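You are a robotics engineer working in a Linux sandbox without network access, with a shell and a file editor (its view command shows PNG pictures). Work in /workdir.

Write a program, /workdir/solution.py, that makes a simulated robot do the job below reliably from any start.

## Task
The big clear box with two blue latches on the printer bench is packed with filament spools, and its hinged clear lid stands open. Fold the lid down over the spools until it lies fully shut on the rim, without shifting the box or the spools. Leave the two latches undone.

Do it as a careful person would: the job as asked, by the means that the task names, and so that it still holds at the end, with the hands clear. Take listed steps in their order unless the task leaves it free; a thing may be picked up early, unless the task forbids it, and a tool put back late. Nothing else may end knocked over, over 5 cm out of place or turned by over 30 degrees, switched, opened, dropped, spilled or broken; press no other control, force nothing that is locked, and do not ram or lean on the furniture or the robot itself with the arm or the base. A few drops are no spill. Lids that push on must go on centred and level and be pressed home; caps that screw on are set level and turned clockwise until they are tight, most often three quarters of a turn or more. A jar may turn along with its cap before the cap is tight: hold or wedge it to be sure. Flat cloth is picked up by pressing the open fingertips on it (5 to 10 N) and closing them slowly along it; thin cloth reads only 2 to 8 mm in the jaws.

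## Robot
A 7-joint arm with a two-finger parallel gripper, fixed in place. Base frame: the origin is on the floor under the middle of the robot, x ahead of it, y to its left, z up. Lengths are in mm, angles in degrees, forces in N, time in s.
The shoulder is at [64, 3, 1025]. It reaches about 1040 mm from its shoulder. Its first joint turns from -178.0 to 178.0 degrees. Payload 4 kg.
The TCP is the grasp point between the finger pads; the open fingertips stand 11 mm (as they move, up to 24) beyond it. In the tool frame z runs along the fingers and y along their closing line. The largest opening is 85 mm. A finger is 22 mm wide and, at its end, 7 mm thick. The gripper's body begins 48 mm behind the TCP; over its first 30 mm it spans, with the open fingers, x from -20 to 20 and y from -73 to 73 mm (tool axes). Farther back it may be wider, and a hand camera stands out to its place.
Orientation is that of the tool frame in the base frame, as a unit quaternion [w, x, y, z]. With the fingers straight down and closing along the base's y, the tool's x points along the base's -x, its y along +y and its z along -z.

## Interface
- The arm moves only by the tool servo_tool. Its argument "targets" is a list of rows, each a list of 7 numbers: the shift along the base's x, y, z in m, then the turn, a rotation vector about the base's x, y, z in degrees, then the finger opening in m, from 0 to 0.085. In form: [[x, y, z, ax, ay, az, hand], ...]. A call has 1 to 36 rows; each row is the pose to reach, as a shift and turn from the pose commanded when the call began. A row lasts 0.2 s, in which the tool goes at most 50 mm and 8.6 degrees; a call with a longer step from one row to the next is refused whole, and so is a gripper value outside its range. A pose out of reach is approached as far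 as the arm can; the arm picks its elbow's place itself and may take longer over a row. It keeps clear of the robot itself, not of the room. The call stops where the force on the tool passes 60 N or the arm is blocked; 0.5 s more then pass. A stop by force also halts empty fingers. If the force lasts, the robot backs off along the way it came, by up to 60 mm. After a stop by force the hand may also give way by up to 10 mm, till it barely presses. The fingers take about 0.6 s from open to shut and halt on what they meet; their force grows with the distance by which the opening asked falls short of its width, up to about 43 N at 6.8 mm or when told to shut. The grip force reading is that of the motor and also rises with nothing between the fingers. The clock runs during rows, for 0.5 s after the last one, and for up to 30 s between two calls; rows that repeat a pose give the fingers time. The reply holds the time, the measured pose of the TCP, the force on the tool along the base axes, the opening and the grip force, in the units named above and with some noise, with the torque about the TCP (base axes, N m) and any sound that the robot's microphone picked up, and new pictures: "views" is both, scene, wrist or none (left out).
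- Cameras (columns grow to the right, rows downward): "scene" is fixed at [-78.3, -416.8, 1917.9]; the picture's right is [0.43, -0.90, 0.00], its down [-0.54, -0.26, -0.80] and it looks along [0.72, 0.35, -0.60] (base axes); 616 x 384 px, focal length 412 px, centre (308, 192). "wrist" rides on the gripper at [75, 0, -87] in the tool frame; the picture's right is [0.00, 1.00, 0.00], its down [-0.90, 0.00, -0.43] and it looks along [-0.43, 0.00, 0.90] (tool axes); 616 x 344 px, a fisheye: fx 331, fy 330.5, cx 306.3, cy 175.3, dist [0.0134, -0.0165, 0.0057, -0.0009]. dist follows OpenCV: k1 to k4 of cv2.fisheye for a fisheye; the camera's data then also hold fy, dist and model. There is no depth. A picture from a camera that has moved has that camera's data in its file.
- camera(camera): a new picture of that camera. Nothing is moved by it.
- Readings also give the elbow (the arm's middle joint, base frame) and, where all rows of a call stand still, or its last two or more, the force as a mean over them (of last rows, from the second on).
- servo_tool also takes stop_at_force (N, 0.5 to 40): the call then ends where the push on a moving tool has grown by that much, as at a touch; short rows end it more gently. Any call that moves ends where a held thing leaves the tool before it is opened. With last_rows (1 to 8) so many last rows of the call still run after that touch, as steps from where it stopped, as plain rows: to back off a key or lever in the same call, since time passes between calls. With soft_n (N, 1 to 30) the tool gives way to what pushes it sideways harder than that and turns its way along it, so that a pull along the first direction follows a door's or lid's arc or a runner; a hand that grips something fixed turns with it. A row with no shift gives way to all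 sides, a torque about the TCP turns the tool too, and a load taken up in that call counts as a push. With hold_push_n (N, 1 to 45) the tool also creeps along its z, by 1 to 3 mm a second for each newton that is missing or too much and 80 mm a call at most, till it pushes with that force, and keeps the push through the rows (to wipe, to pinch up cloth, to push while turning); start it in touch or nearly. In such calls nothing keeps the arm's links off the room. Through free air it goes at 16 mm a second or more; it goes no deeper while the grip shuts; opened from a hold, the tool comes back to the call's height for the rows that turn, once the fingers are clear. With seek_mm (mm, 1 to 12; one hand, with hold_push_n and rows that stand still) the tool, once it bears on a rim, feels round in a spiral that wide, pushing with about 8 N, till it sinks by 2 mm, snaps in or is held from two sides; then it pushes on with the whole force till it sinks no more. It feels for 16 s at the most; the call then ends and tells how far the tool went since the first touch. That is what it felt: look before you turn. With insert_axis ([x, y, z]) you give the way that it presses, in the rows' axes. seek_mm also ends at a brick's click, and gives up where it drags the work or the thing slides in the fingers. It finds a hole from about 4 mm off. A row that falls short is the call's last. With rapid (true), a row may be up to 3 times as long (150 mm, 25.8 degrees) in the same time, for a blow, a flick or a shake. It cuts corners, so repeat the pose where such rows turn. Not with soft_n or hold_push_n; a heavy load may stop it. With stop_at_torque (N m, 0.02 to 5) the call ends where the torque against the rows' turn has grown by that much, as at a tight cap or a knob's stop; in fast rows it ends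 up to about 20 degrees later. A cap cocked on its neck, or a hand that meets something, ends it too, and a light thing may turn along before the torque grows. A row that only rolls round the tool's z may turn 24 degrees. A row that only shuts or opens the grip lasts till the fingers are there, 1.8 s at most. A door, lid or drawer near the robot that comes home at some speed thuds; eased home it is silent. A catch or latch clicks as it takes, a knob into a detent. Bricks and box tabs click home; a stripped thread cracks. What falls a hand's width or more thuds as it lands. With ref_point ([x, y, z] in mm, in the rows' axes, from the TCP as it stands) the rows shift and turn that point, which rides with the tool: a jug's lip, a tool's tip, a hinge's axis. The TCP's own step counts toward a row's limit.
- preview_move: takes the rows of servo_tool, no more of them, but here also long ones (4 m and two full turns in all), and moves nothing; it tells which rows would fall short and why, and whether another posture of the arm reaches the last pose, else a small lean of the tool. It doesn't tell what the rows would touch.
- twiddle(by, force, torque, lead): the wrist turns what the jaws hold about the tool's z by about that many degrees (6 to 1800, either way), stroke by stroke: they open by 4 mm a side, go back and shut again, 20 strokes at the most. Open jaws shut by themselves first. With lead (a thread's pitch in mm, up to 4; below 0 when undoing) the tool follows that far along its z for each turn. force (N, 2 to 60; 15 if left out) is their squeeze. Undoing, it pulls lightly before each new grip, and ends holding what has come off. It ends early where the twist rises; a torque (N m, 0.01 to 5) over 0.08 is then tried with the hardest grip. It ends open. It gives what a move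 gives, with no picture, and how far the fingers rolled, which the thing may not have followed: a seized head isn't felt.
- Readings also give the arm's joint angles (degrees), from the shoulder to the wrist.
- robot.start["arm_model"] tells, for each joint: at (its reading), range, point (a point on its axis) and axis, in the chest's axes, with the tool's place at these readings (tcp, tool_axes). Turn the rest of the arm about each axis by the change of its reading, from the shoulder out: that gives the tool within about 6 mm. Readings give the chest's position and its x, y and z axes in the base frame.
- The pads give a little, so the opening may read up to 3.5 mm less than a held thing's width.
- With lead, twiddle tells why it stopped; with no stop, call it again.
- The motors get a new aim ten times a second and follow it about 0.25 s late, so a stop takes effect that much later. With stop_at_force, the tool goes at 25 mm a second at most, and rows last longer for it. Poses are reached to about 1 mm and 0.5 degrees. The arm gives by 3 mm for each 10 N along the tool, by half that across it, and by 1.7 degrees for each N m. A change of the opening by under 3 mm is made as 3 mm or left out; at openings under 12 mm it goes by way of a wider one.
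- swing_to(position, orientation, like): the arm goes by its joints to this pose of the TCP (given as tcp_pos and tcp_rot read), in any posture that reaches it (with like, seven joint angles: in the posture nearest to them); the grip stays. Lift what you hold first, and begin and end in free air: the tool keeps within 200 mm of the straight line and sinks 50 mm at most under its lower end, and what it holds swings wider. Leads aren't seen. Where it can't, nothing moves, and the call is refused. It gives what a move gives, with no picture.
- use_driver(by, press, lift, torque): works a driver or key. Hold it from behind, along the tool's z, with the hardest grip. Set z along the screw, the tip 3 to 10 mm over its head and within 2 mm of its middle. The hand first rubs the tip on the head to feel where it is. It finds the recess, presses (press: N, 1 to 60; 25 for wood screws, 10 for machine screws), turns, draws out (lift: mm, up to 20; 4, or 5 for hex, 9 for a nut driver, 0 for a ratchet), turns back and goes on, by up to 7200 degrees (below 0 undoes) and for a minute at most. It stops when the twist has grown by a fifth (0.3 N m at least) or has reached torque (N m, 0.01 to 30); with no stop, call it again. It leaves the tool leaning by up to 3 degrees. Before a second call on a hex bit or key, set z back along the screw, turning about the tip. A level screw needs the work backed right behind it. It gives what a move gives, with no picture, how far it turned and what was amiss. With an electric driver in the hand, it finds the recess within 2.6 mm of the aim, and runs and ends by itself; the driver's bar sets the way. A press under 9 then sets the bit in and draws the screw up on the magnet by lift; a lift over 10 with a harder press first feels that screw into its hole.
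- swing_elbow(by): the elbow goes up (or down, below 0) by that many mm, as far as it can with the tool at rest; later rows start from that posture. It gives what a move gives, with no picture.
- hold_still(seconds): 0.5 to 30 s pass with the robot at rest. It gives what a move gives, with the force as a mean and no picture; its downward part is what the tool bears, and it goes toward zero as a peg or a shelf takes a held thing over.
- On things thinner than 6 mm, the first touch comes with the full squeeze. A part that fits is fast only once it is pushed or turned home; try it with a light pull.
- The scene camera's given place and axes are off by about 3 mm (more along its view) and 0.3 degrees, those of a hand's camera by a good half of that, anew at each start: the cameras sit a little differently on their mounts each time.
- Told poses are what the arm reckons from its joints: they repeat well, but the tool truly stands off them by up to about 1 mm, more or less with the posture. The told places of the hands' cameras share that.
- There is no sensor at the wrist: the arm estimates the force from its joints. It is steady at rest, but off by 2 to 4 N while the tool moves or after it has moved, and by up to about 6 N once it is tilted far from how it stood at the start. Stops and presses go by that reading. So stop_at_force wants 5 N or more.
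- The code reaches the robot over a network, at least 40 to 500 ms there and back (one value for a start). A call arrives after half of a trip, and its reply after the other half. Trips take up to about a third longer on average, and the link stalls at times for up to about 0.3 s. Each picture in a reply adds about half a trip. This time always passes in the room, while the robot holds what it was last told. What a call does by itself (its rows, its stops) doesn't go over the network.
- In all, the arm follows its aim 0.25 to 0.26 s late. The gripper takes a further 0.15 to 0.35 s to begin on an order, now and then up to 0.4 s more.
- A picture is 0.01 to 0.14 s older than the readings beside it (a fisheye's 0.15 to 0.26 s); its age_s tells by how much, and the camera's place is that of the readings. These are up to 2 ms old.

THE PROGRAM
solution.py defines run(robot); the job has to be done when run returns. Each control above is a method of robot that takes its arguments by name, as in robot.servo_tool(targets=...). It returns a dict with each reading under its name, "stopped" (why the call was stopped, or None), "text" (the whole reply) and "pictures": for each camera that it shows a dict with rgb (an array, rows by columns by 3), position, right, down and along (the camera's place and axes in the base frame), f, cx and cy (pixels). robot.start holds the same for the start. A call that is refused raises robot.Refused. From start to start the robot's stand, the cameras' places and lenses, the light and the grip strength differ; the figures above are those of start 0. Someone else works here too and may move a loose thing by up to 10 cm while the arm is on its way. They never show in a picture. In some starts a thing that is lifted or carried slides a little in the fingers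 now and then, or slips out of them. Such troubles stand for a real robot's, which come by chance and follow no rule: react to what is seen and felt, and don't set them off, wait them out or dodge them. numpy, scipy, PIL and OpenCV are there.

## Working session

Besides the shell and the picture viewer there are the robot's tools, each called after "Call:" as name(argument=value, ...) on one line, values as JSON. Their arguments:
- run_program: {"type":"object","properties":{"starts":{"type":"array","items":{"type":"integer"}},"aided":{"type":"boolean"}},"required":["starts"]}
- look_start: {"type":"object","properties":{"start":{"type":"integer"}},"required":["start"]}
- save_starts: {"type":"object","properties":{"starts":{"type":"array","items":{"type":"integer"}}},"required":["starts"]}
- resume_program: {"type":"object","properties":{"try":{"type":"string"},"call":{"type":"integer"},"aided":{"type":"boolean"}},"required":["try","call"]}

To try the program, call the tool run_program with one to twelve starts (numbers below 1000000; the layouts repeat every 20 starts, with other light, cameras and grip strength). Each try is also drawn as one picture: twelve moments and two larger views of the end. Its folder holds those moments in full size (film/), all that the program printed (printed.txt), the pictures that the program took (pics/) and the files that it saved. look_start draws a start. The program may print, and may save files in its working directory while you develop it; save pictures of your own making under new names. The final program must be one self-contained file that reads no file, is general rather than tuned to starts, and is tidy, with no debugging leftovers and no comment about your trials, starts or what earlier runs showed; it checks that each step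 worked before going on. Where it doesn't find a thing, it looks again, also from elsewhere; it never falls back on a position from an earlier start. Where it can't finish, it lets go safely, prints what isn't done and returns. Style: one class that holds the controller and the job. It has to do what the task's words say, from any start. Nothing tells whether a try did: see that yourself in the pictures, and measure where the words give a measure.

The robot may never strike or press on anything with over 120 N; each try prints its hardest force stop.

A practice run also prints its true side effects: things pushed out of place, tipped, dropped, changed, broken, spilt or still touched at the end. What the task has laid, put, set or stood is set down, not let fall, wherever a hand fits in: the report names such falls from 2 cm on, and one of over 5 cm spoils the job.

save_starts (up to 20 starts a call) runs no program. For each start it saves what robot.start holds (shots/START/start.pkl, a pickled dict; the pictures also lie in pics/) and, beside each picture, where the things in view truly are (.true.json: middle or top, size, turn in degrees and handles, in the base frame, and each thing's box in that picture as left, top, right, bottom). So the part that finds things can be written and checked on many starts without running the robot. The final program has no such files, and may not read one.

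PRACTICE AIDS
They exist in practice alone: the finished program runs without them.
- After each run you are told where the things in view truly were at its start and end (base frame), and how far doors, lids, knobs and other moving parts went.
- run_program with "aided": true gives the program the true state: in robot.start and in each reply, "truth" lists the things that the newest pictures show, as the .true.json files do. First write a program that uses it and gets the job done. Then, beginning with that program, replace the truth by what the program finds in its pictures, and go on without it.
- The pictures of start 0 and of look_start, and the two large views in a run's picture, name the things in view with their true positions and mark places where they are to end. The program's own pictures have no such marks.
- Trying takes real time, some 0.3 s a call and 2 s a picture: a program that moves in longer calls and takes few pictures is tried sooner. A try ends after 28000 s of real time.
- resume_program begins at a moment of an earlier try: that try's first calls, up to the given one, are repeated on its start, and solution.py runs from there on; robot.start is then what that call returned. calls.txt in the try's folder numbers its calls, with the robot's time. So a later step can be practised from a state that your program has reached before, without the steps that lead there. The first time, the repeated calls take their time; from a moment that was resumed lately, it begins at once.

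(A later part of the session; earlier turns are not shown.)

View /workdir/runs/023_start3210/film.png

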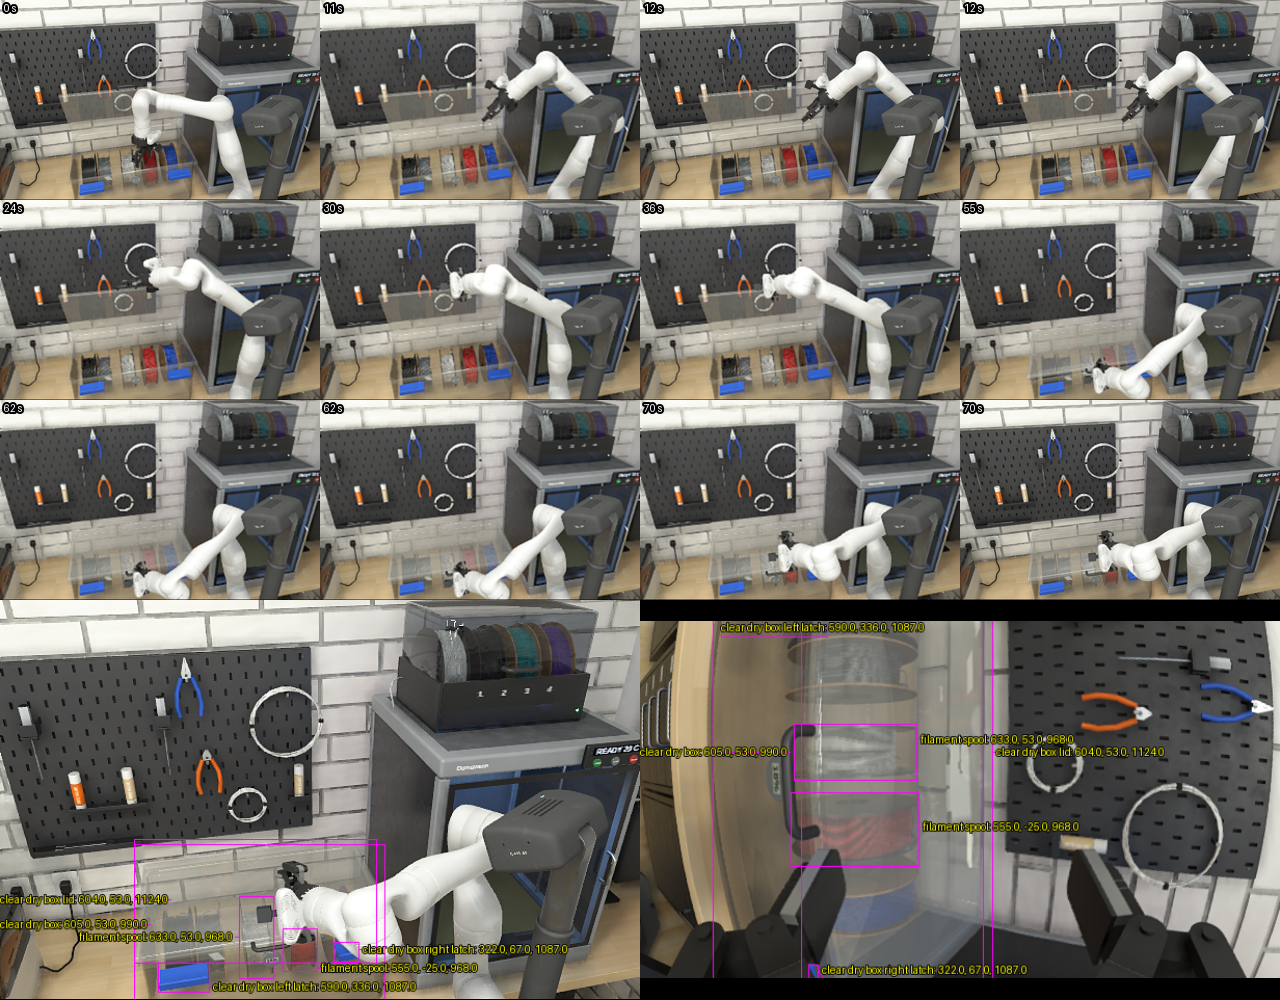

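```bash
cd /workdir && md5sum solution.py runs/023_start3000/solution.py runs/024_start452224/solution.py && cat runs/02[34]_*/printed.txt | sort | uniq -c
```

```text
eac9dc08d017ab05e0d43568245eb30e  solution.py
eac9dc08d017ab05e0d43568245eb30e  runs/023_start3000/solution.py
eac9dc08d017ab05e0d43568245eb30e  runs/024_start452224/solution.py
     24 Done: the lid lies shut and the hand is clear.
```

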